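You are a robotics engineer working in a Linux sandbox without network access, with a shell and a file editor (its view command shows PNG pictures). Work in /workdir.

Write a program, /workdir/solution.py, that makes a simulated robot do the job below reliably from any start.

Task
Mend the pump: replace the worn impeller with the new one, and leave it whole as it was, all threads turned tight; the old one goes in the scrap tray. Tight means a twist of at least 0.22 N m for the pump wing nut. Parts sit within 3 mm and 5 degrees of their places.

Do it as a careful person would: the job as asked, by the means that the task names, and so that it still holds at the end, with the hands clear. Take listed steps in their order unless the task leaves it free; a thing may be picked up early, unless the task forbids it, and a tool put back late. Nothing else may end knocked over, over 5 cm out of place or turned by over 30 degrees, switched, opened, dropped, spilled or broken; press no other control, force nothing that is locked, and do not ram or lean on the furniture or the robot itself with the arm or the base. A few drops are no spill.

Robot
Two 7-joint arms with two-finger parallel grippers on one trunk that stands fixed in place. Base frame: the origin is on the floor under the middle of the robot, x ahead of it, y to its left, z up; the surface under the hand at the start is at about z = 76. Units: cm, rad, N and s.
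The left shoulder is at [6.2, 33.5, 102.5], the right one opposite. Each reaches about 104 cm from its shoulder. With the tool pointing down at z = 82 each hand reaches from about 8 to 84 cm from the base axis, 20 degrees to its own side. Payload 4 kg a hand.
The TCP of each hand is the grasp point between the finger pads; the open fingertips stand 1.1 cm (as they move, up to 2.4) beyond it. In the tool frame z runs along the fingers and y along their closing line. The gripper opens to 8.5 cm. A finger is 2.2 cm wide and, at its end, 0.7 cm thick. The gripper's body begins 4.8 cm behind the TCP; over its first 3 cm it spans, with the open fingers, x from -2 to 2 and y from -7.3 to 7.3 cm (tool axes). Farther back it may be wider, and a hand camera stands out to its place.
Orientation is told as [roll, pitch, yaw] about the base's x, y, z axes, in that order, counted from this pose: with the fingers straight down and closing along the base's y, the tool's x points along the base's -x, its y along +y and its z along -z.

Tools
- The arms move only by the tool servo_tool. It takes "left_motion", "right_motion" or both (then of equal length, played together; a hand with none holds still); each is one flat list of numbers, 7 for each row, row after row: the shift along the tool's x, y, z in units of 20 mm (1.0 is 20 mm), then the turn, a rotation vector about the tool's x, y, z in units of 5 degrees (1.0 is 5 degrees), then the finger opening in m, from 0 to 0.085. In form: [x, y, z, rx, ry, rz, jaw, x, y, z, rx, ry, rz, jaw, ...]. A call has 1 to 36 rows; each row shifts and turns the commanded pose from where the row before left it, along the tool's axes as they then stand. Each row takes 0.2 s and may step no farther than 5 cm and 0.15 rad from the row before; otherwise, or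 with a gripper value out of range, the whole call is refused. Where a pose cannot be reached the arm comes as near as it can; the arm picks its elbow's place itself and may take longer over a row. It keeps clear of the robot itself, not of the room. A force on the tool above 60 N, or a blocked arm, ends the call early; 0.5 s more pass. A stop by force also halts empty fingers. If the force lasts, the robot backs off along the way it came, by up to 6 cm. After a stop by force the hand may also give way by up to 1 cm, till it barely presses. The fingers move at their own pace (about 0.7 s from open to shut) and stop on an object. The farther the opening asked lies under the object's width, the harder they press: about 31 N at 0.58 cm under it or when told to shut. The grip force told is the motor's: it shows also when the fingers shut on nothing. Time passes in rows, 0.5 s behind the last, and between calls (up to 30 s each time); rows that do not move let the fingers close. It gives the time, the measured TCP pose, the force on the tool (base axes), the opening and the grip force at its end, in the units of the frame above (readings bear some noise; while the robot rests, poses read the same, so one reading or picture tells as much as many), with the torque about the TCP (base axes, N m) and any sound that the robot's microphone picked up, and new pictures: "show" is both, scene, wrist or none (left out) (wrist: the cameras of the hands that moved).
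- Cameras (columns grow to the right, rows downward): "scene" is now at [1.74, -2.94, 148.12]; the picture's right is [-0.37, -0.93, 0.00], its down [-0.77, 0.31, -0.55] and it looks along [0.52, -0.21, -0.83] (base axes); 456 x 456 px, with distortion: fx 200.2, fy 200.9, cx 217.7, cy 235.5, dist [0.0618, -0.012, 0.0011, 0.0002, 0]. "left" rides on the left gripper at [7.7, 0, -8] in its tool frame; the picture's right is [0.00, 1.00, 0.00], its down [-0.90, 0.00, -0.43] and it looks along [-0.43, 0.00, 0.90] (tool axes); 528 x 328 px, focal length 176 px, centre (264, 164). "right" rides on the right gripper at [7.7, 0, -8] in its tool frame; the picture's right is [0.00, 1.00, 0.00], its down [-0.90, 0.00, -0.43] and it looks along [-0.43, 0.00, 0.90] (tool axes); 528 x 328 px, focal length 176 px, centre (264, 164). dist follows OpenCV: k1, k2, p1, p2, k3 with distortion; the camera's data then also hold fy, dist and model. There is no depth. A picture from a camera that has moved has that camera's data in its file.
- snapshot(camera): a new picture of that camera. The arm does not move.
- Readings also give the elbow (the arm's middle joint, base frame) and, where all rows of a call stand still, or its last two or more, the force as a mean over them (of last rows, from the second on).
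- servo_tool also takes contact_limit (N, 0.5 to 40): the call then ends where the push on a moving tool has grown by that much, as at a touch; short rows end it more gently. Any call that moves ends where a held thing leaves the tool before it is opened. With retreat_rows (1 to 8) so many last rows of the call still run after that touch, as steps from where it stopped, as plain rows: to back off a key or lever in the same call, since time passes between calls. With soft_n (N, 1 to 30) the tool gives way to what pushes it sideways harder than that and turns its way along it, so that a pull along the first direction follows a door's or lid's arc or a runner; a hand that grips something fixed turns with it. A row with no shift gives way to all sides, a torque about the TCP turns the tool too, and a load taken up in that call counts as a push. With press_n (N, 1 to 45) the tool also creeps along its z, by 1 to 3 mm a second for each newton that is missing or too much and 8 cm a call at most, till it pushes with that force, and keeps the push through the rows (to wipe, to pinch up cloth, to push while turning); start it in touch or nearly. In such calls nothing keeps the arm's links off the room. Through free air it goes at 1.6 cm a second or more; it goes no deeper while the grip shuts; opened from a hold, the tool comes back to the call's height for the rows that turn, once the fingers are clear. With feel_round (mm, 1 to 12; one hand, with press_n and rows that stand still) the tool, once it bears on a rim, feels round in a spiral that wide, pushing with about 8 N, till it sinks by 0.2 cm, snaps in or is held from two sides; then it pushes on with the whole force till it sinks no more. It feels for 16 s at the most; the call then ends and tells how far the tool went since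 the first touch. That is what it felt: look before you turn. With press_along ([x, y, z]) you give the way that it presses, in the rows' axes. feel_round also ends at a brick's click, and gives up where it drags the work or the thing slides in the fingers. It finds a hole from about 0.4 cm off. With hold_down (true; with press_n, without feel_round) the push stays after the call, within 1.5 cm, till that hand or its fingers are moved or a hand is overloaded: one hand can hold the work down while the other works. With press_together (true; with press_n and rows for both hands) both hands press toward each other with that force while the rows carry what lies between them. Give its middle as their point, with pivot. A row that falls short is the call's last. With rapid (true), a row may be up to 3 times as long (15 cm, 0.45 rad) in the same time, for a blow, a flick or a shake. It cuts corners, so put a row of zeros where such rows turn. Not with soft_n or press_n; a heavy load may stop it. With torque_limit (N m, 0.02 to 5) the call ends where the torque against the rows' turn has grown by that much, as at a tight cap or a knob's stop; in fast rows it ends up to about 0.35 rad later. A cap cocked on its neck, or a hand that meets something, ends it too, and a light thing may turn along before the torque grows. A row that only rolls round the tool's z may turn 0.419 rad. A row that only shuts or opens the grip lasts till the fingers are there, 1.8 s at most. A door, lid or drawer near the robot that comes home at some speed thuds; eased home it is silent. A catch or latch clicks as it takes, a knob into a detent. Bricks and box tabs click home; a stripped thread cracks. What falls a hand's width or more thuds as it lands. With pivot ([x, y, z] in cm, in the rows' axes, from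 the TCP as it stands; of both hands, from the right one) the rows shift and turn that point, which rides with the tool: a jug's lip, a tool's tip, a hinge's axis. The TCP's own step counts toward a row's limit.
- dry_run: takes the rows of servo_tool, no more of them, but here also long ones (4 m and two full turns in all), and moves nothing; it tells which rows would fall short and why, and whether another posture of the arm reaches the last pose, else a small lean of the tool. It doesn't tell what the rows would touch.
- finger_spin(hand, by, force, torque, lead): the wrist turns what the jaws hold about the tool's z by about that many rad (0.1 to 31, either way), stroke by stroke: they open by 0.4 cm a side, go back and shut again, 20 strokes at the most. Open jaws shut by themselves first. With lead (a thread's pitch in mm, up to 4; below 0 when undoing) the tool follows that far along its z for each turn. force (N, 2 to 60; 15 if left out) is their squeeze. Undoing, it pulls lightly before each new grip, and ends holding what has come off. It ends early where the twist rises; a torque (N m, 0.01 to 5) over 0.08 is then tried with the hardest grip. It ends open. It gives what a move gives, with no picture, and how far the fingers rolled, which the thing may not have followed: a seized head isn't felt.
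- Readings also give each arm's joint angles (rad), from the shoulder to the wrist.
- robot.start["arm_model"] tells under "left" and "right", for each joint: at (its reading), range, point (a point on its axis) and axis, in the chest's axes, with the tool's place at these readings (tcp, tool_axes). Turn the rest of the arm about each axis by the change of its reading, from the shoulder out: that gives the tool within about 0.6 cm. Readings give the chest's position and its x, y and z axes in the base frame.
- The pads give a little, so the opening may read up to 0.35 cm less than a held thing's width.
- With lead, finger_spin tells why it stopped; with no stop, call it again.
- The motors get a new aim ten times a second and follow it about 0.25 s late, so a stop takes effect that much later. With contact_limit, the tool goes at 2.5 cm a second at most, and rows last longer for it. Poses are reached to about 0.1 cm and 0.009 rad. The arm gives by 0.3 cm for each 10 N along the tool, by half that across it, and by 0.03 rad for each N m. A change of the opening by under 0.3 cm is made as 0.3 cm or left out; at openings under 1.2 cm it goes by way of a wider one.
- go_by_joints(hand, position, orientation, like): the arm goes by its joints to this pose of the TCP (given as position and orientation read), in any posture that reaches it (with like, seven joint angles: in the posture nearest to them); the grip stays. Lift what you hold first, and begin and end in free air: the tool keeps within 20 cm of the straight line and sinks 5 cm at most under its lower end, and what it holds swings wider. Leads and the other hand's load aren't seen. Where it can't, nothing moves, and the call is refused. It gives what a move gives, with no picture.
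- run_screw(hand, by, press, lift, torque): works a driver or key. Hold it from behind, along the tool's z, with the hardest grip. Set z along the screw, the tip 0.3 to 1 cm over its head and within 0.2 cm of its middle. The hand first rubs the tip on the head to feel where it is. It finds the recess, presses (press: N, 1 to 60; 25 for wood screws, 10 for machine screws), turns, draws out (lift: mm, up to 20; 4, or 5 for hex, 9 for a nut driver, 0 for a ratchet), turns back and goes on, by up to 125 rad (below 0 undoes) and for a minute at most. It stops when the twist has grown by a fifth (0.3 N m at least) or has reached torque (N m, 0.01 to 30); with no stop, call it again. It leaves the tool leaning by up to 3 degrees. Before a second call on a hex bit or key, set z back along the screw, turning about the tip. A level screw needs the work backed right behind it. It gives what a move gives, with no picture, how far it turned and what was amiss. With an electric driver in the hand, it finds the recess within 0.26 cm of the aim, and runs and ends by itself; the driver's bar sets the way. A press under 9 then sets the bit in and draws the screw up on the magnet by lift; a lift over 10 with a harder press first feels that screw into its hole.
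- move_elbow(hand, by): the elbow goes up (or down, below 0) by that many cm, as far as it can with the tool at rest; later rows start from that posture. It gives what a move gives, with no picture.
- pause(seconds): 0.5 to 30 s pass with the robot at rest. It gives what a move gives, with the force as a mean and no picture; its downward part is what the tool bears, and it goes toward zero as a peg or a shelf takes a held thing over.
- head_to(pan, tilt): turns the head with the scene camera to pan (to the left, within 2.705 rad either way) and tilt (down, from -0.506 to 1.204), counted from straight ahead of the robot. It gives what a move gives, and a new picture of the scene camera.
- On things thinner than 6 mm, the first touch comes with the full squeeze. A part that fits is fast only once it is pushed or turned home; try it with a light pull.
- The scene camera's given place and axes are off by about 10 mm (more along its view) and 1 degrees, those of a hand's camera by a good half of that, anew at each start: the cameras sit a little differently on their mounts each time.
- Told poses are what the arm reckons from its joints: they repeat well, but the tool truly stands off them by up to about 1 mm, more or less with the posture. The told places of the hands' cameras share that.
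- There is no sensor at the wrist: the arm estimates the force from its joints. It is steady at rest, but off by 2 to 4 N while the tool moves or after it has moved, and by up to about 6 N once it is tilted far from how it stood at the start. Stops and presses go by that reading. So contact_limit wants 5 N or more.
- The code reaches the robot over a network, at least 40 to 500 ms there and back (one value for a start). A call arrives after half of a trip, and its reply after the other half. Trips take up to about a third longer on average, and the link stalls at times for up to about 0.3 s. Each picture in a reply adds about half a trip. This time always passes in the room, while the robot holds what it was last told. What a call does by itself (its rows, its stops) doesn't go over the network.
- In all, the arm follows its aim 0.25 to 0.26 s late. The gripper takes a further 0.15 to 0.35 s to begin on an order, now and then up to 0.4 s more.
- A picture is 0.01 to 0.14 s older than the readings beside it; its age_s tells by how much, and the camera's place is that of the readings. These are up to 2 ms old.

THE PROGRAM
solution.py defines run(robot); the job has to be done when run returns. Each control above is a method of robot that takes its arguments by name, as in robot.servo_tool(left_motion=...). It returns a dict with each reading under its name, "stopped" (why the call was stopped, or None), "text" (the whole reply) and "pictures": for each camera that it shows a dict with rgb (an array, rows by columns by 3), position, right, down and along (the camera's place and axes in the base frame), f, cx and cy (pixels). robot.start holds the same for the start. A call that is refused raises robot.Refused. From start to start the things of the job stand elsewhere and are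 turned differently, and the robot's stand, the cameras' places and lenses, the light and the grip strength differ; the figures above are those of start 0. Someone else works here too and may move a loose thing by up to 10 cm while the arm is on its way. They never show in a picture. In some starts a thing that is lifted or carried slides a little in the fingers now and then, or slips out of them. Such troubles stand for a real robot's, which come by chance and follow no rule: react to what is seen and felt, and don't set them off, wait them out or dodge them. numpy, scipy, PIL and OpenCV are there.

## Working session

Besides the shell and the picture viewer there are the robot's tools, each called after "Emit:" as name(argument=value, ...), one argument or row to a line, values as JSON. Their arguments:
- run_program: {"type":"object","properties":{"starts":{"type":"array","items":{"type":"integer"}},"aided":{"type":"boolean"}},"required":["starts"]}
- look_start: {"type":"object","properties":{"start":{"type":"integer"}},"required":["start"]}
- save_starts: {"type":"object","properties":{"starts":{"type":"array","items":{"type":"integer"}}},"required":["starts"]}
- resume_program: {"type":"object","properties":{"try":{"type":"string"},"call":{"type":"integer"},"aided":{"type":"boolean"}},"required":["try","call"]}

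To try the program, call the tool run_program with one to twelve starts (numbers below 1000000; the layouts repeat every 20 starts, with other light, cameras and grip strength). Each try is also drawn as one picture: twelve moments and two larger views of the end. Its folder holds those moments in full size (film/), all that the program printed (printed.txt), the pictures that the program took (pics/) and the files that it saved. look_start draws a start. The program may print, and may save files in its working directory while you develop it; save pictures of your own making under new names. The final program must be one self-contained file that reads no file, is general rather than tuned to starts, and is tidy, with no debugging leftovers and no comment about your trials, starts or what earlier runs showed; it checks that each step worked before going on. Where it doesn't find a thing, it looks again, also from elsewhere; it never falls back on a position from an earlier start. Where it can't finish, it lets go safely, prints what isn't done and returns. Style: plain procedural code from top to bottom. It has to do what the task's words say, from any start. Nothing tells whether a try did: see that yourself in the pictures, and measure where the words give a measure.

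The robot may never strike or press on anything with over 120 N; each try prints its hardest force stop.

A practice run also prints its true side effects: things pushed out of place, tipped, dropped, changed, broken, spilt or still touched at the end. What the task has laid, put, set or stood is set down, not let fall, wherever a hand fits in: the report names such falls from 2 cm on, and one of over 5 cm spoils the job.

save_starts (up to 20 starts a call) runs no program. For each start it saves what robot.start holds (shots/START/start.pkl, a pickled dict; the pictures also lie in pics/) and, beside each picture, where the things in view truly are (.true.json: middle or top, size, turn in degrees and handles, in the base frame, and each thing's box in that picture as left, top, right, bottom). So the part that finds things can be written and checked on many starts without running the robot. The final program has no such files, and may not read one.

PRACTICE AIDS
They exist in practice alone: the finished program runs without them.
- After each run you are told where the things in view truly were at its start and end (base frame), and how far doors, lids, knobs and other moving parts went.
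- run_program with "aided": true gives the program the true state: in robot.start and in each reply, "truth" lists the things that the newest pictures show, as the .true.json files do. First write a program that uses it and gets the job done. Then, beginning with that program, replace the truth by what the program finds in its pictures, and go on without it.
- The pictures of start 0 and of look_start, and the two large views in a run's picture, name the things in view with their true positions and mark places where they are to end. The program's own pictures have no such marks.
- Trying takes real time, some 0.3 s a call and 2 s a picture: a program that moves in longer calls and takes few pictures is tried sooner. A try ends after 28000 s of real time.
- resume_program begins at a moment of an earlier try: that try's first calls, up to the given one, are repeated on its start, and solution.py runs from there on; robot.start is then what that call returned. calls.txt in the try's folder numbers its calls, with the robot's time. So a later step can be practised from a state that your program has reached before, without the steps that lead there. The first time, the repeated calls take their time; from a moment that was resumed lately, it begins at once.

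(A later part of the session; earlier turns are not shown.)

Emit:
run_program(
  starts=[1,2,4,6,8,9,12,14,15,16,18,19],
  aided=true,
)

```text
start 1: the program ran to its end; ended at 511 s after 187 calls; force stops 0; side effects: none; picture: runs/018_start1/film.png
truly, at the start (base frame, cm): new impeller middle [43.1, -39.8, 77.4], turned -123.0 degrees; strainer cover middle [53.0, -17.5, 90.8], turned -90.0 degrees; pump wing nut middle [53.0, -10.7, 90.9], turned -90.0 degrees; pump wing nut middle [53.0, -24.3, 90.9], turned -90.0 degrees; scrap tray top [56.0, -36.6, 76.4], turned -82.0 degrees; spare sump pump middle [54.3, -17.5, 83.4], turned -90.0 degrees; labels drawer middle [75.6, 9.2, 123.9], slid to 0.0 (shut 0.0, open 11.2)
truly, at the end (base frame, cm): new impeller middle [43.1, -39.8, 77.4], turned -123.0 degrees; strainer cover middle [52.8, -10.3, 88.9], turned -128.0 degrees; pump wing nut middle [44.4, -4.0, 76.9], turned 180.0 degrees; pump wing nut middle [51.4, -1.9, 76.9], turned 92.0 degrees; worn impeller middle [53.0, -17.6, 88.7], turned -89.0 degrees; scrap tray top [56.0, -36.6, 76.4], turned -82.0 degrees; spare sump pump middle [54.3, -17.5, 83.4], turned -89.0 degrees; scrap tray middle [56.0, -36.6, 77.1], turned -82.0 degrees; can press ram middle [78.8, -25.0, 121.1], slid to -0.0 (shut 0.0, open 13.0); oily rag middle [58.0, 43.9, 76.7], its own corners [[45.7, 55.1, 76.5], [45.9, 34.3, 76.3], [69.6, 32.0, 76.3], [70.2, 55.7, 76.5]], 85% lying open; pump leaflet middle [73.6, 6.5, 89.3], turned -91.0 degrees; sunflower drawer middle [75.6, 19.7, 123.9], slid to 0.0 (shut 0.0, open 11.2); plant label middle [74.2, 9.0, 122.8], turned -92.0 degrees
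truly, parts that move: labels drawer slides from 0 (shut) to 112 (open) mm: 0 at the start, 0 to 0 on the way, 0 at the end; can press ram slides from 0 (shut) to 130 (open) mm: -0 at the start, -0 to -0 on the way, -0 at the end; sunflower drawer slides from 0 (shut) to 112 (open) mm: 0 at the start, 0 to 0 on the way, 0 at the end
Stopped: the cover is nowhere to be seen. Not done: take off cover, scrap worn impeller, put in new impeller, put on cover, put on nut, put on nut

start 2: the program ran to its end; ended at 1439 s after 581 calls; force stops 0; side effects: none; picture: runs/018_start2/film.png
truly, at the start (base frame, cm): new impeller middle [38.8, -35.6, 77.4], turned 56.0 degrees; strainer cover middle [53.0, -27.5, 90.8], turned -90.0 degrees; pump wing nut middle [53.0, -20.7, 90.9], turned -90.0 degrees; pump wing nut middle [53.0, -34.3, 90.9], turned -90.0 degrees; scrap tray top [54.2, -48.6, 76.4], turned -93.0 degrees; labels drawer middle [75.6, -0.8, 123.9], slid to 0.0 (shut 0.0, open 11.2); seed tin middle [73.3, 11.0, 123.4], turned -87.0 degrees; sunflower drawer middle [75.6, 9.7, 123.9], slid to 0.0 (shut 0.0, open 11.2); seed tin middle [73.3, 0.5, 129.6], turned -90.0 degrees; pump leaflet middle [73.8, -4.8, 89.3], turned -91.0 degrees; zinnia drawer middle [75.6, -0.8, 130.1], slid to 0.0 (shut 0.0, open 11.2); aster drawer middle [75.6, 9.7, 130.1], slid to -0.0 (shut 0.0, open 11.2); dill drawer middle [75.6, -0.8, 136.3], slid to -0.0 (shut 0.0, open 11.2); spare sump pump middle [54.3, -27.5, 83.4], turned -90.0 degrees; scrap tray middle [54.2, -48.6, 77.1], turned -93.0 degrees; can press ram middle [78.8, -35.0, 121.1], slid to -0.0 (shut 0.0, open 13.0)
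truly, at the end (base frame, cm): new impeller middle [53.0, -27.1, 88.7], turned -149.0 degrees; strainer cover middle [53.0, -27.1, 90.8], turned -89.0 degrees; pump wing nut middle [52.9, -20.4, 90.9], turned -63.0 degrees; pump wing nut middle [53.1, -34.0, 90.9], turned -62.0 degrees; worn impeller middle [54.1, -48.6, 77.8], turned -120.0 degrees; scrap tray top [54.2, -48.6, 76.4], turned -93.0 degrees; spare sump pump middle [54.3, -27.1, 83.4], turned -89.0 degrees; scrap tray middle [54.2, -48.6, 77.1], turned -93.0 degrees; can press ram middle [78.8, -35.0, 121.1], slid to -0.0 (shut 0.0, open 13.0); oily rag middle [58.0, 33.9, 76.7], its own corners [[45.7, 45.1, 76.5], [45.9, 24.3, 76.3], [69.6, 22.0, 76.3], [70.2, 45.7, 76.5]], 85% lying open; pump leaflet middle [73.8, -4.8, 89.3], turned -91.0 degrees; plant label middle [74.2, -1.0, 122.8], turned -92.0 degrees
truly, parts that move: labels drawer slides from 0 (shut) to 112 (open) mm: 0 at the start, 0 to 0 on the way, 0 at the end; sunflower drawer slides from 0 (shut) to 112 (open) mm: 0 at the start, 0 to 0 on the way, 0 at the end; zinnia drawer slides from 0 (shut) to 112 (open) mm: 0 at the start, 0 to 0 on the way, 0 at the end; aster drawer slides from 0 (shut) to 112 (open) mm: -0 at the start, -0 to -0 on the way, -0 at the end; dill drawer slides from 0 (shut) to 112 (open) mm: -0 at the start, -0 to -0 on the way, -0 at the end; can press ram slides from 0 (shut) to 130 (open) mm: -0 at the start, -0 to -0 on the way, -0 at the end; boot dryer timer dial turns from 0 (shut) to 120 (open) degrees: 0 at the start, 0 to 0 on the way, 0 at the end
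The pump is mended.

start 4: the program ran to its end; ended at 988 s after 384 calls; force stops 4, the hardest at 70 N; side effects: wj pu cover is still touched; picture: runs/018_start4/film.png
truly, at the start (base frame, cm): new impeller middle [54.4, -42.6, 77.4], turned 158.0 degrees; strainer cover middle [53.0, -17.5, 90.8], turned -90.0 degrees; pump wing nut middle [53.0, -10.7, 90.9], turned -90.0 degrees; pump wing nut middle [53.0, -24.3, 90.9], turned -90.0 degrees; scrap tray top [66.3, -33.9, 76.4], turned -88.0 degrees; plant label middle [74.2, 9.0, 122.8], turned -92.0 degrees; plant label middle [74.2, 12.0, 122.8], turned -87.0 degrees; labels drawer middle [75.6, 9.2, 123.9], slid to 0.0 (shut 0.0, open 11.2); pump leaflet middle [73.6, 6.5, 89.3], turned -90.0 degrees; spare sump pump middle [54.3, -17.5, 83.4], turned -90.0 degrees; zinnia drawer middle [75.6, 9.2, 130.1], slid to 0.0 (shut 0.0, open 11.2); can press ram middle [78.8, -25.0, 121.1], slid to -0.0 (shut 0.0, open 13.0)
truly, at the end (base frame, cm): new impeller middle [53.1, -17.6, 88.7], turned 152.0 degrees; strainer cover middle [53.0, -17.5, 90.8], turned -88.0 degrees; pump wing nut middle [57.2, -28.9, 76.7], turned 162.0 degrees; pump wing nut middle [51.4, -7.2, 76.9], turned -145.0 degrees; worn impeller middle [65.8, -33.9, 77.8], turned -31.0 degrees; scrap tray top [66.3, -33.9, 76.4], turned -88.0 degrees; spare sump pump middle [54.4, -17.5, 83.4], turned -88.0 degrees; scrap tray middle [66.3, -33.9, 77.1], turned -88.0 degrees; pump leaflet middle [73.6, 6.5, 89.3], turned -90.0 degrees; can press ram middle [78.8, -25.0, 121.1], slid to -0.0 (shut 0.0, open 13.0); oily rag middle [58.0, 43.9, 76.7], its own corners [[45.7, 55.1, 76.5], [45.9, 34.3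, 76.3], [69.6, 32.0, 76.3], [70.2, 55.7, 76.5]], 85% lying open
truly, parts that move: labels drawer slides from 0 (shut) to 112 (open) mm: 0 at the start, 0 to 0 on the way, 0 at the end; zinnia drawer slides from 0 (shut) to 112 (open) mm: 0 at the start, 0 to 0 on the way, 0 at the end; can press ram slides from 0 (shut) to 130 (open) mm: -0 at the start, -0 to -0 on the way, -0 at the end; boot dryer timer dial turns from 0 (shut) to 120 (open) degrees: 0 at the start, 0 to 0 on the way, 0 at the end
Stopped: a step failed again and again. Not done: put on nut, put on nut
The hand could not be brought clear.

start 6: the program ran to its end; ended at 752 s after 261 calls; force stops 0; side effects: none; picture: runs/018_start6/film.png
truly, at the start (base frame, cm): new impeller middle [49.6, -42.3, 77.4], turned -62.0 degrees; strainer cover middle [53.0, -22.5, 90.8], turned -90.0 degrees; pump wing nut middle [53.0, -15.7, 90.9], turned -90.0 degrees; pump wing nut middle [53.0, -29.3, 90.9], turned -90.0 degrees; scrap tray top [68.0, -41.2, 76.4], turned -94.0 degrees; plant label middle [74.2, 4.0, 122.8], turned -92.0 degrees; plant label middle [74.2, 7.0, 122.8], turned -87.0 degrees; spare sump pump middle [54.3, -22.5, 83.4], turned -90.0 degrees; labels drawer middle [75.6, 4.2, 123.9], slid to 0.0 (shut 0.0, open 11.2); sunflower drawer middle [75.6, 14.7, 123.9], slid to 0.0 (shut 0.0, open 11.2); pump leaflet middle [73.6, 1.5, 89.3], turned -90.0 degrees; can press ram middle [78.8, -30.0, 121.1], slid to -0.0 (shut 0.0, open 13.0); dill drawer middle [75.6, 4.2, 136.3], slid to -0.0 (shut 0.0, open 11.2); basil drawer middle [75.6, 14.7, 136.3], slid to -0.0 (shut 0.0, open 11.2)
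truly, at the end (base frame, cm): new impeller middle [49.6, -42.3, 77.4], turned -62.0 degrees; strainer cover middle [53.1, -22.6, 90.8], turned -91.0 degrees; pump wing nut middle [53.2, -15.8, 90.9], turned -91.0 degrees; pump wing nut middle [52.9, -26.0, 90.9], turned -32.0 degrees; worn impeller middle [53.2, -22.6, 88.7], turned -90.0 degrees; scrap tray top [68.0, -41.2, 76.4], turned -94.0 degrees; spare sump pump middle [54.4, -22.6, 83.4], turned -91.0 degrees; can press ram middle [78.8, -30.0, 121.1], slid to -0.0 (shut 0.0, open 13.0); scrap tray middle [68.0, -41.2, 77.1], turned -94.0 degrees; oily rag middle [58.0, 38.9, 76.7], its own corners [[45.7, 50.1, 76.5], [45.9, 29.3, 76.3], [69.6, 27.0, 76.3], [70.2, 50.7, 76.5]], 85% lying open; marigold drawer middle [75.6, 25.2, 123.9], slid to 0.0 (shut 0.0, open 11.2); pump leaflet middle [73.6, 1.5, 89.3], turned -90.0 degrees; seed tin middle [73.3, 16.0, 123.4], turned -87.0 degrees; plant label middle [74.2, 4.0, 122.8], turned -92.0 degrees
truly, parts that move: labels drawer slides from 0 (shut) to 112 (open) mm: 0 at the start, 0 to 0 on the way, 0 at the end; sunflower drawer slides from 0 (shut) to 112 (open) mm: 0 at the start, 0 to 0 on the way, 0 at the end; can press ram slides from 0 (shut) to 130 (open) mm: -0 at the start, -0 to -0 on the way, -0 at the end; dill drawer slides from 0 (shut) to 112 (open) mm: -0 at the start, -0 to -0 on the way, -0 at the end; basil drawer slides from 0 (shut) to 112 (open) mm: -0 at the start, -0 to -0 on the way, -0 at the end; marigold drawer slides from 0 (shut) to 112 (open) mm: 0 at the start, 0 to 0 on the way, 0 at the end
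Stopped: a step failed again and again. Not done: take off nut, take off nut, take off cover, scrap worn impeller, put in new impeller, put on cover, put on nut, put on nut

start 8: the program ran to its end; ended at 440 s after 160 calls; force stops 0; side effects: none; picture: runs/018_start8/film.png
truly, at the start (base frame, cm): new impeller middle [41.8, -35.7, 77.4], turned 36.0 degrees; strainer cover middle [53.0, -17.5, 90.8], turned -90.0 degrees; pump wing nut middle [53.0, -10.7, 90.9], turned -90.0 degrees; pump wing nut middle [53.0, -24.3, 90.9], turned -90.0 degrees; scrap tray top [67.9, -35.1, 76.4], turned -97.0 degrees; plant label middle [74.2, 9.0, 122.8], turned -92.0 degrees; plant label middle [74.2, 12.0, 122.8], turned -87.0 degrees; labels drawer middle [75.6, 9.2, 123.9], slid to 0.0 (shut 0.0, open 11.2); seed tin middle [73.3, 10.5, 129.6], turned -90.0 degrees; zinnia drawer middle [75.6, 9.2, 130.1], slid to 0.0 (shut 0.0, open 11.2); seed tin middle [73.3, 21.0, 123.4], turned -87.0 degrees; spare sump pump middle [54.3, -17.5, 83.4], turned -90.0 degrees; sunflower drawer middle [75.6, 19.7, 123.9], slid to 0.0 (shut 0.0, open 11.2); dill drawer middle [75.6, 9.2, 136.3], slid to -0.0 (shut 0.0, open 11.2); aster drawer middle [75.6, 19.7, 130.1], slid to -0.0 (shut 0.0, open 11.2); can press ram middle [78.8, -25.0, 121.1], slid to -0.0 (shut 0.0, open 13.0)
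truly, at the end (base frame, cm): new impeller middle [41.8, -35.7, 77.4], turned 36.0 degrees; strainer cover middle [53.2, -10.3, 88.9], turned -156.0 degrees; pump wing nut middle [50.9, -1.5, 76.9], turned 180.0 degrees; pump wing nut middle [51.0, -33.5, 76.9], turned 179.0 degrees; worn impeller middle [53.1, -17.5, 88.7], turned -91.0 degrees; scrap tray top [67.9, -35.1, 76.4], turned -97.0 degrees; spare sump pump middle [54.4, -17.5, 83.4], turned -91.0 degrees; can press ram middle [78.8, -25.0, 121.1], slid to -0.0 (shut 0.0, open 13.0); scrap tray middle [67.9, -35.1, 77.1], turned -97.0 degrees; oily rag middle [58.0, 43.9, 76.7], its own corners [[45.7, 55.1, 76.5], [45.9, 34.3, 76.3], [69.6, 32.0, 76.3], [70.2, 55.7, 76.5]], 85% lying open; seed tin middle [73.3, 21.0, 123.4], turned -87.0 degrees; pump leaflet middle [73.6, 6.5, 89.3], turned -90.0 degrees; seed tin middle [73.3, 21.0, 129.6], turned -88.0 degrees; sunflower drawer middle [75.6, 19.7, 123.9], slid to 0.0 (shut 0.0, open 11.2); plant label middle [74.2, 9.0, 122.8], turned -92.0 degrees
truly, parts that move: labels drawer slides from 0 (shut) to 112 (open) mm: 0 at the start, 0 to 0 on the way, 0 at the end; zinnia drawer slides from 0 (shut) to 112 (open) mm: 0 at the start, 0 to 0 on the way, 0 at the end; sunflower drawer slides from 0 (shut) to 112 (open) mm: 0 at the start, 0 to 0 on the way, 0 at the end; dill drawer slides from 0 (shut) to 112 (open) mm: -0 at the start, -0 to -0 on the way, -0 at the end; aster drawer slides from 0 (shut) to 112 (open) mm: -0 at the start, -0 to -0 on the way, -0 at the end; can press ram slides from 0 (shut) to 130 (open) mm: -0 at the start, -0 to -0 on the way, -0 at the end
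Stopped: the cover is nowhere to be seen. Not done: take off cover, scrap worn impeller, put in new impeller, put on cover, put on nut, put on nut

start 9: the program ran to its end; ended at 1541 s after 651 calls; force stops 0; side effects: none; picture: runs/018_start9/film.png
truly, at the start (base frame, cm): new impeller middle [37.6, -20.8, 77.4], turned 116.0 degrees; strainer cover middle [53.0, -17.5, 90.8], turned -90.0 degrees; pump wing nut middle [53.0, -10.7, 90.9], turned -90.0 degrees; pump wing nut middle [53.0, -24.3, 90.9], turned -90.0 degrees; scrap tray top [52.8, -38.9, 76.4], turned -115.0 degrees; spare sump pump middle [54.3, -17.5, 83.4], turned -90.0 degrees; labels drawer middle [75.6, 9.2, 123.9], slid to 0.0 (shut 0.0, open 11.2); pump leaflet middle [74.0, 5.8, 89.3], turned -90.0 degrees; zinnia drawer middle [75.6, 9.2, 130.1], slid to 0.0 (shut 0.0, open 11.2); can press ram middle [78.8, -25.0, 121.1], slid to -0.0 (shut 0.0, open 13.0); sunflower drawer middle [75.6, 19.7, 123.9], slid to 0.0 (shut 0.0, open 11.2); seed tin middle [73.3, 10.5, 135.8], turned -87.0 degrees; dill drawer middle [75.6, 9.2, 136.3], slid to -0.0 (shut 0.0, open 11.2); seed tin middle [73.3, 21.0, 129.6], turned -88.0 degrees; aster drawer middle [75.6, 19.7, 130.1], slid to -0.0 (shut 0.0, open 11.2); scrap tray middle [52.8, -38.9, 77.1], turned -115.0 degrees
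truly, at the end (base frame, cm): new impeller middle [53.1, -17.6, 88.7], turned -91.0 degrees; strainer cover middle [53.1, -17.5, 90.8], turned -90.0 degrees; pump wing nut middle [40.3, -20.6, 76.7], turned 117.0 degrees; pump wing nut middle [53.1, -24.4, 90.9], turned -67.0 degrees; worn impeller middle [52.9, -38.8, 77.8], turned -126.0 degrees; scrap tray top [52.8, -38.9, 76.4], turned -115.0 degrees; spare sump pump middle [54.4, -17.6, 83.4], turned -90.0 degrees; scrap tray middle [52.8, -38.9, 77.1], turned -115.0 degrees; can press ram middle [78.8, -25.0, 121.1], slid to -0.0 (shut 0.0, open 13.0); oily rag middle [58.0, 43.9, 76.7], its own corners [[45.7, 55.1, 76.5], [45.9, 34.3, 76.3], [69.6, 32.0, 76.3], [70.2, 55.7, 76.5]], 85% lying open; seed tin middle [73.3, 21.0, 123.4], turned -87.0 degrees; pump leaflet middle [74.0, 5.8, 89.3], turned -90.0 degrees; seed tin middle [73.3, 21.0, 129.6], turned -88.0 degrees; sunflower drawer middle [75.6, 19.7, 123.9], slid to 0.0 (shut 0.0, open 11.2); plant label middle [74.2, 9.0, 122.8], turned -92.0 degrees
truly, parts that move: labels drawer slides from 0 (shut) to 112 (open) mm: 0 at the start, 0 to 0 on the way, 0 at the end; zinnia drawer slides from 0 (shut) to 112 (open) mm: 0 at the start, 0 to 0 on the way, 0 at the end; can press ram slides from 0 (shut) to 130 (open) mm: -0 at the start, -0 to -0 on the way, -0 at the end; sunflower drawer slides from 0 (shut) to 112 (open) mm: 0 at the start, 0 to 0 on the way, 0 at the end; dill drawer slides from 0 (shut) to 112 (open) mm: -0 at the start, -0 to -0 on the way, -0 at the end; aster drawer slides from 0 (shut) to 112 (open) mm: -0 at the start, -0 to -0 on the way, -0 at the end; boot dryer timer dial turns from 0 (shut) to 120 (open) degrees: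 0 at the start, 0 to 0 on the way, 0 at the end
Stopped: a step failed again and again. Not done: put on nut

start 12: the program ran to its end; ended at 409 s after 146 calls; force stops 0; side effects: wj pu pump tipped; wj pu pump was pushed out of place; picture: runs/018_start12/film.png
truly, at the start (base frame, cm): new impeller middle [48.3, -39.0, 77.4], turned -74.0 degrees; strainer cover middle [53.0, -17.5, 90.8], turned -90.0 degrees; pump wing nut middle [53.0, -10.7, 90.9], turned -90.0 degrees; pump wing nut middle [53.0, -24.3, 90.9], turned -90.0 degrees; scrap tray top [63.7, -37.0, 76.4], turned 77.0 degrees; plant label middle [74.2, 9.0, 122.8], turned -92.0 degrees; labels drawer middle [75.6, 9.2, 123.9], slid to 0.0 (shut 0.0, open 11.2); spare sump pump middle [54.3, -17.5, 83.4], turned -90.0 degrees; pump leaflet middle [73.6, 6.5, 89.3], turned -90.0 degrees; seed tin middle [73.3, 10.6, 135.8], turned -87.0 degrees; can press ram middle [78.8, -25.0, 121.1], slid to -0.0 (shut 0.0, open 13.0); seed tin middle [73.3, 21.1, 129.6], turned -88.0 degrees; dill drawer middle [75.6, 9.2, 136.3], slid to -0.0 (shut 0.0, open 11.2); aster drawer middle [75.6, 19.7, 130.1], slid to -0.0 (shut 0.0, open 11.2); seed tin middle [73.3, 21.1, 135.8], turned -91.0 degrees; seed tin middle [73.3, 31.6, 123.4], turned -91.0 degrees
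truly, at the end (base frame, cm): new impeller middle [48.3, -39.0, 77.4], turned -74.0 degrees; strainer cover middle [51.6, -4.5, 83.6], turned 77.0 degrees; pump wing nut middle [50.5, -6.9, 90.0], turned 78.0 degrees; pump wing nut middle [51.0, -1.4, 76.9], turned -171.0 degrees; scrap tray top [63.7, -37.0, 76.4], turned 77.0 degrees; spare sump pump middle [56.9, -9.5, 81.9], turned 77.0 degrees; scrap tray middle [63.7, -37.0, 77.1], turned 77.0 degrees; can press ram middle [78.8, -25.0, 121.1], slid to -0.0 (shut 0.0, open 13.0); seed tin middle [73.3, 31.6, 123.4], turned -91.0 degrees; poppy drawer middle [75.6, 40.8, 123.9], slid to -0.0 (shut 0.0, open 11.2); seed tin middle [73.3, 31.6, 129.6], turned -92.0 degrees; marigold drawer middle [75.6, 30.3, 123.9], slid to 0.0 (shut 0.0, open 11.2); oily rag middle [58.0, 44.0, 76.7], its own corners [[45.7, 55.1, 76.5], [45.9, 34.3, 76.3], [69.6, 32.5, 76.3], [70.2, 55.7, 76.5]], 85% lying open; seed tin middle [73.3, 21.1, 123.4], turned -87.0 degrees; onion drawer middle [75.6, 30.3, 130.1], slid to -0.0 (shut 0.0, open 11.2); seed tin middle [73.3, 31.6, 135.8], turned -90.0 degrees
truly, parts that move: labels drawer slides from 0 (shut) to 112 (open) mm: 0 at the start, 0 to 0 on the way, 0 at the end; can press ram slides from 0 (shut) to 130 (open) mm: -0 at the start, -0 to -0 on the way, -0 at the end; dill drawer slides from 0 (shut) to 112 (open) mm: -0 at the start, -0 to -0 on the way, -0 at the end; aster drawer slides from 0 (shut) to 112 (open) mm: -0 at the start, -0 to -0 on the way, -0 at the end; poppy drawer slides from 0 (shut) to 112 (open) mm: -0 at the start, -0 to -0 on the way, -0 at the end; marigold drawer slides from 0 (shut) to 112 (open) mm: 0 at the start, 0 to 0 on the way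, 0 at the end; onion drawer slides from 0 (shut) to 112 (open) mm: -0 at the start, -0 to -0 on the way, -0 at the end
Stopped: the cover is nowhere to be seen. Not done: take off nut, take off cover, scrap worn impeller, put in new impeller, put on cover, put on nut, put on nut

start 14: the program ran to its end; ended at 1246 s after 557 calls; force stops 0; side effects: none; picture: runs/018_start14/film.png
truly, at the start (base frame, cm): new impeller middle [45.4, -37.3, 77.4], turned 45.0 degrees; strainer cover middle [53.0, -22.5, 90.8], turned -90.0 degrees; pump wing nut middle [53.0, -15.7, 90.9], turned -90.0 degrees; pump wing nut middle [53.0, -29.3, 90.9], turned -90.0 degrees; scrap tray top [60.4, -45.3, 76.4], turned -83.0 degrees; spare sump pump middle [54.3, -22.5, 83.4], turned -90.0 degrees; labels drawer middle [75.6, 4.3, 123.9], slid to 0.0 (shut 0.0, open 11.2); pump leaflet middle [73.0, 0.1, 89.3], turned -90.0 degrees; can press ram middle [78.8, -30.0, 121.1], slid to -0.0 (shut 0.0, open 13.0); dill drawer middle [75.6, 4.3, 136.3], slid to -0.0 (shut 0.0, open 11.2)
truly, at the end (base frame, cm): new impeller middle [52.9, -22.6, 88.7], turned 90.0 degrees; strainer cover middle [52.9, -22.6, 90.8], turned -90.0 degrees; pump wing nut middle [53.0, -15.8, 90.9], turned 117.0 degrees; pump wing nut middle [52.9, -29.4, 90.9], turned 109.0 degrees; worn impeller middle [60.5, -45.4, 77.8], turned -119.0 degrees; scrap tray top [60.4, -45.3, 76.4], turned -83.0 degrees; spare sump pump middle [54.3, -22.6, 83.4], turned -91.0 degrees; scrap tray middle [60.4, -45.3, 77.1], turned -83.0 degrees; can press ram middle [78.8, -30.0, 121.1], slid to -0.0 (shut 0.0, open 13.0); oily rag middle [58.0, 38.9, 76.7], its own corners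 [[45.7, 50.1, 76.5], [45.9, 29.3, 76.3], [69.6, 27.0, 76.3], [70.2, 50.7, 76.5]], 85% lying open; pump leaflet middle [73.0, 0.1, 89.3], turned -90.0 degrees
truly, parts that move: labels drawer slides from 0 (shut) to 112 (open) mm: 0 at the start, 0 to 0 on the way, 0 at the end; can press ram slides from 0 (shut) to 130 (open) mm: -0 at the start, -0 to -0 on the way, -0 at the end; dill drawer slides from 0 (shut) to 112 (open) mm: -0 at the start, -0 to -0 on the way, -0 at the end; boot dryer timer dial turns from 0 (shut) to 120 (open) degrees: 0 at the start, 0 to 0 on the way, 0 at the end
The pump is mended.

start 15: the program ran to its end; ended at 577 s after 193 calls; force stops 0; side effects: wj pu pump tipped; wj pu pump was pushed out of place; picture: runs/018_start15/film.png
truly, at the start (base frame, cm): new impeller middle [54.8, -33.7, 77.4], turned 110.0 degrees; strainer cover middle [53.0, -17.5, 90.8], turned -90.0 degrees; pump wing nut middle [53.0, -10.7, 90.9], turned -90.0 degrees; pump wing nut middle [53.0, -24.3, 90.9], turned -90.0 degrees; scrap tray top [72.4, -32.2, 76.4], turned -94.0 degrees; plant label middle [74.2, 9.0, 122.8], turned -92.0 degrees; plant label middle [74.2, 12.0, 122.8], turned -87.0 degrees; labels drawer middle [75.6, 9.2, 123.9], slid to 0.0 (shut 0.0, open 11.2); seed tin middle [73.3, 10.5, 129.6], turned -90.0 degrees; zinnia drawer middle [75.6, 9.2, 130.1], slid to 0.0 (shut 0.0, open 11.2); seed tin middle [73.3, 21.0, 123.4], turned -87.0 degrees; sunflower drawer middle [75.6, 19.7, 123.9], slid to 0.0 (shut 0.0, open 11.2); dill drawer middle [75.6, 9.2, 136.3], slid to -0.0 (shut 0.0, open 11.2); seed tin middle [73.3, 21.0, 129.6], turned -88.0 degrees; spare sump pump middle [54.3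, -17.5, 83.4], turned -90.0 degrees; aster drawer middle [75.6, 19.7, 130.1], slid to -0.0 (shut 0.0, open 11.2)
truly, at the end (base frame, cm): new impeller middle [54.8, -33.7, 77.4], turned 110.0 degrees; strainer cover middle [51.3, -5.5, 83.6], turned 81.0 degrees; pump wing nut middle [50.5, -8.1, 90.0], turned 80.0 degrees; pump wing nut middle [39.8, -3.5, 76.9], turned -99.0 degrees; scrap tray top [72.4, -32.2, 76.4], turned -94.0 degrees; spare sump pump middle [57.2, -10.2, 81.9], turned 83.0 degrees; can press ram middle [78.8, -25.0, 121.1], slid to -0.0 (shut 0.0, open 13.0); scrap tray middle [72.4, -32.2, 77.1], turned -94.0 degrees; marigold drawer middle [75.6, 30.2, 123.9], slid to 0.0 (shut 0.0, open 11.2); oily rag middle [58.0, 44.0, 76.7], its own corners [[45.7, 55.1, 76.5], [45.9, 34.3, 76.3], [69.6, 33.5, 76.3], [70.2, 55.7, 76.5]], 84% lying open; seed tin middle [73.3, 21.0, 123.4], turned -87.0 degrees; seed tin middle [73.3, 21.0, 129.6], turned -88.0 degrees; sunflower drawer middle [75.6, 19.7, 123.9], slid to 0.0 (shut 0.0, open 11.2)
truly, parts that move: labels drawer slides from 0 (shut) to 112 (open) mm: 0 at the start, 0 to 0 on the way, 0 at the end; zinnia drawer slides from 0 (shut) to 112 (open) mm: 0 at the start, 0 to 0 on the way, 0 at the end; sunflower drawer slides from 0 (shut) to 112 (open) mm: 0 at the start, 0 to 0 on the way, 0 at the end; dill drawer slides from 0 (shut) to 112 (open) mm: -0 at the start, -0 to -0 on the way, -0 at the end; aster drawer slides from 0 (shut) to 112 (open) mm: -0 at the start, -0 to -0 on the way, -0 at the end; marigold drawer slides from 0 (shut) to 112 (open) mm: 0 at the start, 0 to 0 on the way, 0 at the end; can press ram slides from 0 (shut) to 130 (open) mm: -0 at the start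, -0 to -0 on the way, -0 at the end
Stopped: the cover is nowhere to be seen. Not done: take off nut, take off cover, scrap worn impeller, put in new impeller, put on cover, put on nut, put on nut

start 16: the program ran to its end; ended at 1509 s after 616 calls; force stops 0; side effects: none; picture: runs/018_start16/film.png
truly, at the start (base frame, cm): new impeller middle [50.0, -35.7, 77.4], turned -166.0 degrees; strainer cover middle [53.0, -17.5, 90.8], turned -90.0 degrees; pump wing nut middle [53.0, -10.7, 90.9], turned -90.0 degrees; pump wing nut middle [53.0, -24.3, 90.9], turned -90.0 degrees; scrap tray top [66.4, -34.5, 76.4], turned -81.0 degrees; plant label middle [74.2, 9.0, 122.8], turned -92.0 degrees; plant label middle [74.2, 12.0, 122.8], turned -87.0 degrees; labels drawer middle [75.6, 9.2, 123.9], slid to 0.0 (shut 0.0, open 11.2); zinnia drawer middle [75.6, 9.2, 130.1], slid to 0.0 (shut 0.0, open 11.2); spare sump pump middle [54.3, -17.5, 83.4], turned -90.0 degrees; pump leaflet middle [73.6, 6.5, 89.3], turned -90.0 degrees; dill drawer middle [75.6, 9.2, 136.3], slid to -0.0 (shut 0.0, open 11.2); aster drawer middle [75.6, 19.7, 130.1], slid to -0.0 (shut 0.0, open 11.2); can press ram middle [78.8, -25.0, 121.1], slid to -0.0 (shut 0.0, open 13.0); seed tin middle [73.3, 21.1, 135.8], turned -91.0 degrees; basil drawer middle [75.6, 19.7, 136.3], slid to -0.0 (shut 0.0, open 11.2)
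truly, at the end (base frame, cm): new impeller middle [53.0, -17.5, 88.7], turned -150.0 degrees; strainer cover middle [53.0, -17.5, 90.8], turned -90.0 degrees; pump wing nut middle [53.0, -10.7, 90.9], turned 95.0 degrees; pump wing nut middle [53.0, -24.3, 90.9], turned -79.0 degrees; worn impeller middle [65.7, -34.9, 77.8], turned 150.0 degrees; scrap tray top [66.4, -34.5, 76.4], turned -81.0 degrees; spare sump pump middle [54.3, -17.5, 83.4], turned -90.0 degrees; scrap tray middle [66.4, -34.5, 77.1], turned -81.0 degrees; can press ram middle [78.8, -25.0, 121.1], slid to -0.0 (shut 0.0, open 13.0); seed tin middle [73.3, 42.1, 123.4], turned -92.0 degrees; seed tin middle [73.3, 31.6, 123.4], turned -91.0 degrees; poppy drawer middle [75.6, 40.8, 123.9], slid to -0.0 (shut 0.0, open 11.2); seed tin middle [73.3, 31.6, 129.6], turned -92.0 degrees; marigold drawer middle [75.6, 30.3, 123.9], slid to 0.0 (shut 0.0, open 11.2); oily rag middle [58.0, 43.9, 76.7], its own corners [[45.7, 55.1, 76.5], [45.9, 34.3, 76.3], [69.6, 32.0, 76.3], [70.2, 55.7, 76.5]], 85% lying open; seed tin middle [73.3, 21.1, 123.4], turned -87.0 degrees
truly, parts that move: labels drawer slides from 0 (shut) to 112 (open) mm: 0 at the start, 0 to 0 on the way, 0 at the end; zinnia drawer slides from 0 (shut) to 112 (open) mm: 0 at the start, 0 to 0 on the way, 0 at the end; dill drawer slides from 0 (shut) to 112 (open) mm: -0 at the start, -0 to -0 on the way, -0 at the end; aster drawer slides from 0 (shut) to 112 (open) mm: -0 at the start, -0 to -0 on the way, -0 at the end; can press ram slides from 0 (shut) to 130 (open) mm: -0 at the start, -0 to -0 on the way, -0 at the end; basil drawer slides from 0 (shut) to 112 (open) mm: -0 at the start, -0 to -0 on the way, -0 at the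 end; poppy drawer slides from 0 (shut) to 112 (open) mm: -0 at the start, -0 to -0 on the way, -0 at the end; marigold drawer slides from 0 (shut) to 112 (open) mm: 0 at the start, 0 to 0 on the way, 0 at the end
The pump is mended.

start 18: the program ran to its end; ended at 790 s after 289 calls; force stops 0; side effects: none; picture: runs/018_start18/film.png
truly, at the start (base frame, cm): new impeller middle [47.3, -34.7, 77.4], turned -87.0 degrees; strainer cover middle [53.0, -17.5, 90.8], turned -90.0 degrees; pump wing nut middle [53.0, -10.7, 90.9], turned -90.0 degrees; pump wing nut middle [53.0, -24.3, 90.9], turned -90.0 degrees; scrap tray top [62.6, -37.5, 76.4], turned -56.0 degrees; plant label middle [74.2, 12.0, 122.8], turned -87.0 degrees; labels drawer middle [75.6, 9.2, 123.9], slid to 0.0 (shut 0.0, open 11.2); pump leaflet middle [73.6, 6.1, 89.3], turned -91.0 degrees; zinnia drawer middle [75.6, 9.2, 130.1], slid to 0.0 (shut 0.0, open 11.2); sunflower drawer middle [75.6, 19.7, 123.9], slid to 0.0 (shut 0.0, open 11.2); spare sump pump middle [54.3, -17.5, 83.4], turned -90.0 degrees; dill drawer middle [75.6, 9.2, 136.3], slid to -0.0 (shut 0.0, open 11.2); seed tin middle [73.3, 21.0, 135.8], turned -91.0 degrees; can press ram middle [78.8, -25.0, 121.1], slid to -0.0 (shut 0.0, open 13.0); basil drawer middle [75.6, 19.7, 136.3], slid to -0.0 (shut 0.0, open 11.2); seed tin middle [73.3, 31.5, 129.6], turned -92.0 degrees
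truly, at the end (base frame, cm): new impeller middle [47.3, -34.7, 77.4], turned -87.0 degrees; strainer cover middle [52.4, -17.3, 90.8], turned -79.0 degrees; pump wing nut middle [50.7, -14.3, 90.7], turned 30.0 degrees; pump wing nut middle [51.1, -1.5, 76.9], turned -179.0 degrees; worn impeller middle [52.4, -17.4, 88.7], turned -79.0 degrees; scrap tray top [62.6, -37.5, 76.4], turned -56.0 degrees; spare sump pump middle [53.6, -17.1, 83.4], turned -79.0 degrees; scrap tray middle [62.6, -37.5, 77.1], turned -56.0 degrees; can press ram middle [78.8, -25.0, 121.1], slid to -0.0 (shut 0.0, open 13.0); seed tin middle [73.3, 42.0, 123.4], turned -92.0 degrees; seed tin middle [73.3, 31.5, 123.4], turned -91.0 degrees; poppy drawer middle [75.6, 40.7, 123.9], slid to -0.0 (shut 0.0, open 11.2); seed tin middle [73.3, 31.5, 129.6], turned -92.0 degrees; marigold drawer middle [75.6, 30.2, 123.9], slid to 0.0 (shut 0.0, open 11.2); oily rag middle [58.0, 43.9, 76.7], its own corners [[45.7, 55.1, 76.5], [45.9, 34.3, 76.3], [69.6, 32.0, 76.3], [70.2, 55.7, 76.5]], 85% lying open; seed tin middle [73.3, 21.0, 123.4], turned -87.0 degrees
truly, parts that move: labels drawer slides from 0 (shut) to 112 (open) mm: 0 at the start, 0 to 0 on the way, 0 at the end; zinnia drawer slides from 0 (shut) to 112 (open) mm: 0 at the start, 0 to 0 on the way, 0 at the end; sunflower drawer slides from 0 (shut) to 112 (open) mm: 0 at the start, 0 to 0 on the way, 0 at the end; dill drawer slides from 0 (shut) to 112 (open) mm: -0 at the start, -0 to -0 on the way, -0 at the end; can press ram slides from 0 (shut) to 130 (open) mm: -0 at the start, -0 to -0 on the way, -0 at the end; basil drawer slides from 0 (shut) to 112 (open) mm: -0 at the start, -0 to -0 on the way, -0 at the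 end; onion drawer slides from 0 (shut) to 112 (open) mm: -0 at the start, -0 to -0 on the way, -0 at the end; poppy drawer slides from 0 (shut) to 112 (open) mm: -0 at the start, -0 to -0 on the way, -0 at the end
Stopped: a step failed again and again. Not done: take off nut, take off cover, scrap worn impeller, put in new impeller, put on cover, put on nut, put on nut

start 19: the program ran to its end; ended at 864 s after 344 calls; force stops 0; side effects: none; picture: runs/018_start19/film.png
truly, at the start (base frame, cm): new impeller middle [41.7, -43.2, 77.4], turned 95.0 degrees; strainer cover middle [53.0, -22.5, 90.8], turned -90.0 degrees; pump wing nut middle [53.0, -15.7, 90.9], turned -90.0 degrees; pump wing nut middle [53.0, -29.3, 90.9], turned -90.0 degrees; scrap tray top [63.7, -42.0, 76.4], turned -75.0 degrees; labels drawer middle [75.6, 4.2, 123.9], slid to 0.0 (shut 0.0, open 11.2); spare sump pump middle [54.3, -22.5, 83.4], turned -90.0 degrees; pump leaflet middle [73.3, 3.3, 89.3], turned -89.0 degrees; zinnia drawer middle [75.6, 4.2, 130.1], slid to 0.0 (shut 0.0, open 11.2); seed tin middle [73.3, 16.0, 123.4], turned -87.0 degrees; sunflower drawer middle [75.6, 14.7, 123.9], slid to 0.0 (shut 0.0, open 11.2); seed tin middle [73.3, 5.5, 135.8], turned -87.0 degrees; seed tin middle [73.3, 16.0, 129.6], turned -88.0 degrees; can press ram middle [78.8, -30.0, 121.1], slid to -0.0 (shut 0.0, open 13.0); dill drawer middle [75.6, 4.2, 136.3], slid to -0.0 (shut 0.0, open 11.2); aster drawer middle [75.6, 14.7, 130.1], slid to -0.0 (shut 0.0, open 11.2)
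truly, at the end (base frame, cm): new impeller middle [53.0, -22.6, 88.7], turned 89.0 degrees; strainer cover middle [47.1, -14.7, 82.0], turned -126.0 degrees; pump wing nut middle [51.2, -38.6, 76.9], turned 179.0 degrees; pump wing nut middle [51.0, -6.5, 76.9], turned 179.0 degrees; worn impeller middle [63.5, -42.0, 77.8], turned -120.0 degrees; scrap tray top [63.7, -42.0, 76.4], turned -75.0 degrees; spare sump pump middle [54.3, -22.6, 83.4], turned -91.0 degrees; scrap tray middle [63.7, -42.0, 77.1], turned -75.0 degrees; can press ram middle [78.8, -30.0, 121.1], slid to -0.0 (shut 0.0, open 13.0); oily rag middle [58.0, 38.9, 76.7], its own corners [[45.7, 50.1, 76.5], [45.9, 29.3, 76.3], [69.6, 27.0, 76.3], [70.2, 50.7, 76.5]], 85% lying open; marigold drawer middle [75.6, 25.2, 123.9], slid to 0.0 (shut 0.0, open 11.2); pump leaflet middle [73.3, 3.3, 89.3], turned -89.0 degrees; seed tin middle [73.3, 16.0, 123.4], turned -87.0 degrees; plant label middle [74.2, 4.0, 122.8], turned -92.0 degrees
truly, parts that move: labels drawer slides from 0 (shut) to 112 (open) mm: 0 at the start, 0 to 0 on the way, 0 at the end; zinnia drawer slides from 0 (shut) to 112 (open) mm: 0 at the start, 0 to 0 on the way, 0 at the end; sunflower drawer slides from 0 (shut) to 112 (open) mm: 0 at the start, 0 to 0 on the way, 0 at the end; can press ram slides from 0 (shut) to 130 (open) mm: -0 at the start, -0 to -0 on the way, -0 at the end; dill drawer slides from 0 (shut) to 112 (open) mm: -0 at the start, -0 to -0 on the way, -0 at the end; aster drawer slides from 0 (shut) to 112 (open) mm: -0 at the start, -0 to -0 on the way, -0 at the end; boot dryer timer dial turns from 0 (shut) to 120 (open) degrees: 0 at the start, 0 to 0 on the way, 0 at the end; marigold drawer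 slides from 0 (shut) to 112 (open) mm: 0 at the start, 0 to 0 on the way, 0 at the end
Stopped: the cover is nowhere to be seen. Not done: put on cover, put on nut, put on nut
```

```bash
cd /workdir
for s in 12 15; do echo "== $s"; grep -v '^      c' runs/018_start$s/log.txt | sed -n '13,60p' | grep -v 'pull' | cut -c1-150 | head -32; done
```

```text
== 12
58    spot #10 cover [ 53.01 -17.52  89.47] -89.9 0.0 q0.93
58    nut on #10 first wing nut [ 53.05 -24.31  90.13] -90.7 0.0 q0.81
171 free after {'first wing nut': 12, 'second wing nut': 0}
202    spot #11 cover [ 53.   -17.54  89.47] -89.9 0.1 q0.96
202    nut on #11 second wing nut [ 53.02 -10.74  90.06] -88.7 0.0 q0.67
320 free after {'first wing nut': 12, 'second wing nut': 12}
322 MISHAP take_off_nut stopped in row 1 (right hand): the held thing left the tool; the comma [52.99, -10.74, 96.85] 0.0
329    spot #12 cover [ 53.01 -17.56  89.47] -90.0 0.1 q0.95
329    nut on #12 second wing nut [ 52.99 -10.76  90.28] -83.6 0.0 q0.82
342 MISHAP take_off_nut the second wing nut is not in the fingers [52.71, -10.34, 93.22] 0.88
351    spot #13 cover [ 53.01 -17.56  89.5 ] -90.0 0.0 q0.00
355    spot #14 cover [ 53.01 -17.56  89.5 ] -90.0 0.0 q0.00
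358    spot #15 cover [ 51.  -12.   89.5] -90.0 0.0 q0.00
362    spot #16 cover [ 51.  -30.   89.5] -90.0 0.0 q0.00
368    spot #17 cover [51.   6.  89.5] -90.0 0.0 q0.00
375    spot #18 cover [ 51.  -48.   89.5] -90.0 0.0 q0.00
383    spot #19 cover [ 51.  -12.   89.5] -90.0 0.0 q0.00
387    spot #20 cover [ 51.  -30.   89.5] -90.0 0.0 q0.00
391    spot #21 cover [51.   6.  89.5] -90.0 0.0 q0.00
399    spot #22 cover [ 51.  -48.   89.5] -90.0 0.0 q0.00
== 15
73    spot #10 cover [ 52.96 -17.48  89.47] -90.3 0.1 q0.90
73    nut on #10 first wing nut [ 52.94 -24.28  90.  ] -91.5 0.0 q0.79
199 free after {'first wing nut': 12, 'second wing nut': 0}
203 MISHAP take_off_nut FORCED first wing nut at [-0.3 -3.8 21. ] [52.38, -18.21, 97.01] 2.81
217 TRUTH [([0.0, 6.8, 14.9], -90.0, 0), ([-0.4, -4.4, 14.9], -79.0, 0)]
217    spot #11 cover [ 52.95 -17.51  89.48] -90.6 0.0 q0.93
224    spot #12 first wing nut [ 52.61 -22.44  90.  ] -72.3 0.0 q0.56
228    spot #13 first wing nut [ 52.95 -17.51  90.  ] -90.6 0.0 q0.00
236    spot #14 first wing nut [ 52.69 -22.1   91.8 ] -80.0 180.0 q0.69
248    spot #15 first wing nut [ 52.69 -22.1   91.8 ] -80.0 180.0 q0.00
248 MISHAP take_off_nut the fingers do not get round the first wing nut [53.56, -19.7, 96.04] 4.82
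259    spot #16 cover [ 52.96 -17.48  89.48] -90.6 0.0 q0.93
266    spot #17 first wing nut [ 52.55 -22.47  90.  ] -72.9 0.0 q0.46
270    spot #18 first wing nut [ 52.57 -22.51  90.  ] -71.4 0.0 q0.45
276    spot #19 first wing nut [ 52.76 -21.98  90.  ] -78.2 0.0 q0.47
289    held #20 first wing nut [ 52.79 -21.89  94.02] -77.9 0.2 q0.95
293 MISHAP take_off_nut FORCED first wing nut at [-1.3  7.2 21. ] [51.32, -7.35, 96.99] 2.81
309 TRUTH [([0.0, 6.8, 14.9], -90.0, 0), ([-13.2, 14.0, 0.9], -99.0, 0)]
309    spot #21 cover [ 52.94 -17.51  89.47] -90.7 0.0 q0.90
316    spot #22 first wing nut [ 52.94 -17.51  90.  ] -90.7 0.0 q0.00
324    spot #23 first wing nut [ 52.94 -17.51  90.  ] -90.7 0.0 q0.00
331    spot #24 first wing nut [39.68 -3.35 76.  ] 82.2 0.0 q0.80
339    spot #25 cover [ 52.96 -17.54  89.47] -90.6 0.1 q0.96
339    nut on #25 second wing nut [ 53.07 -10.74  90.08] -89.0 0.0 q0.81
```

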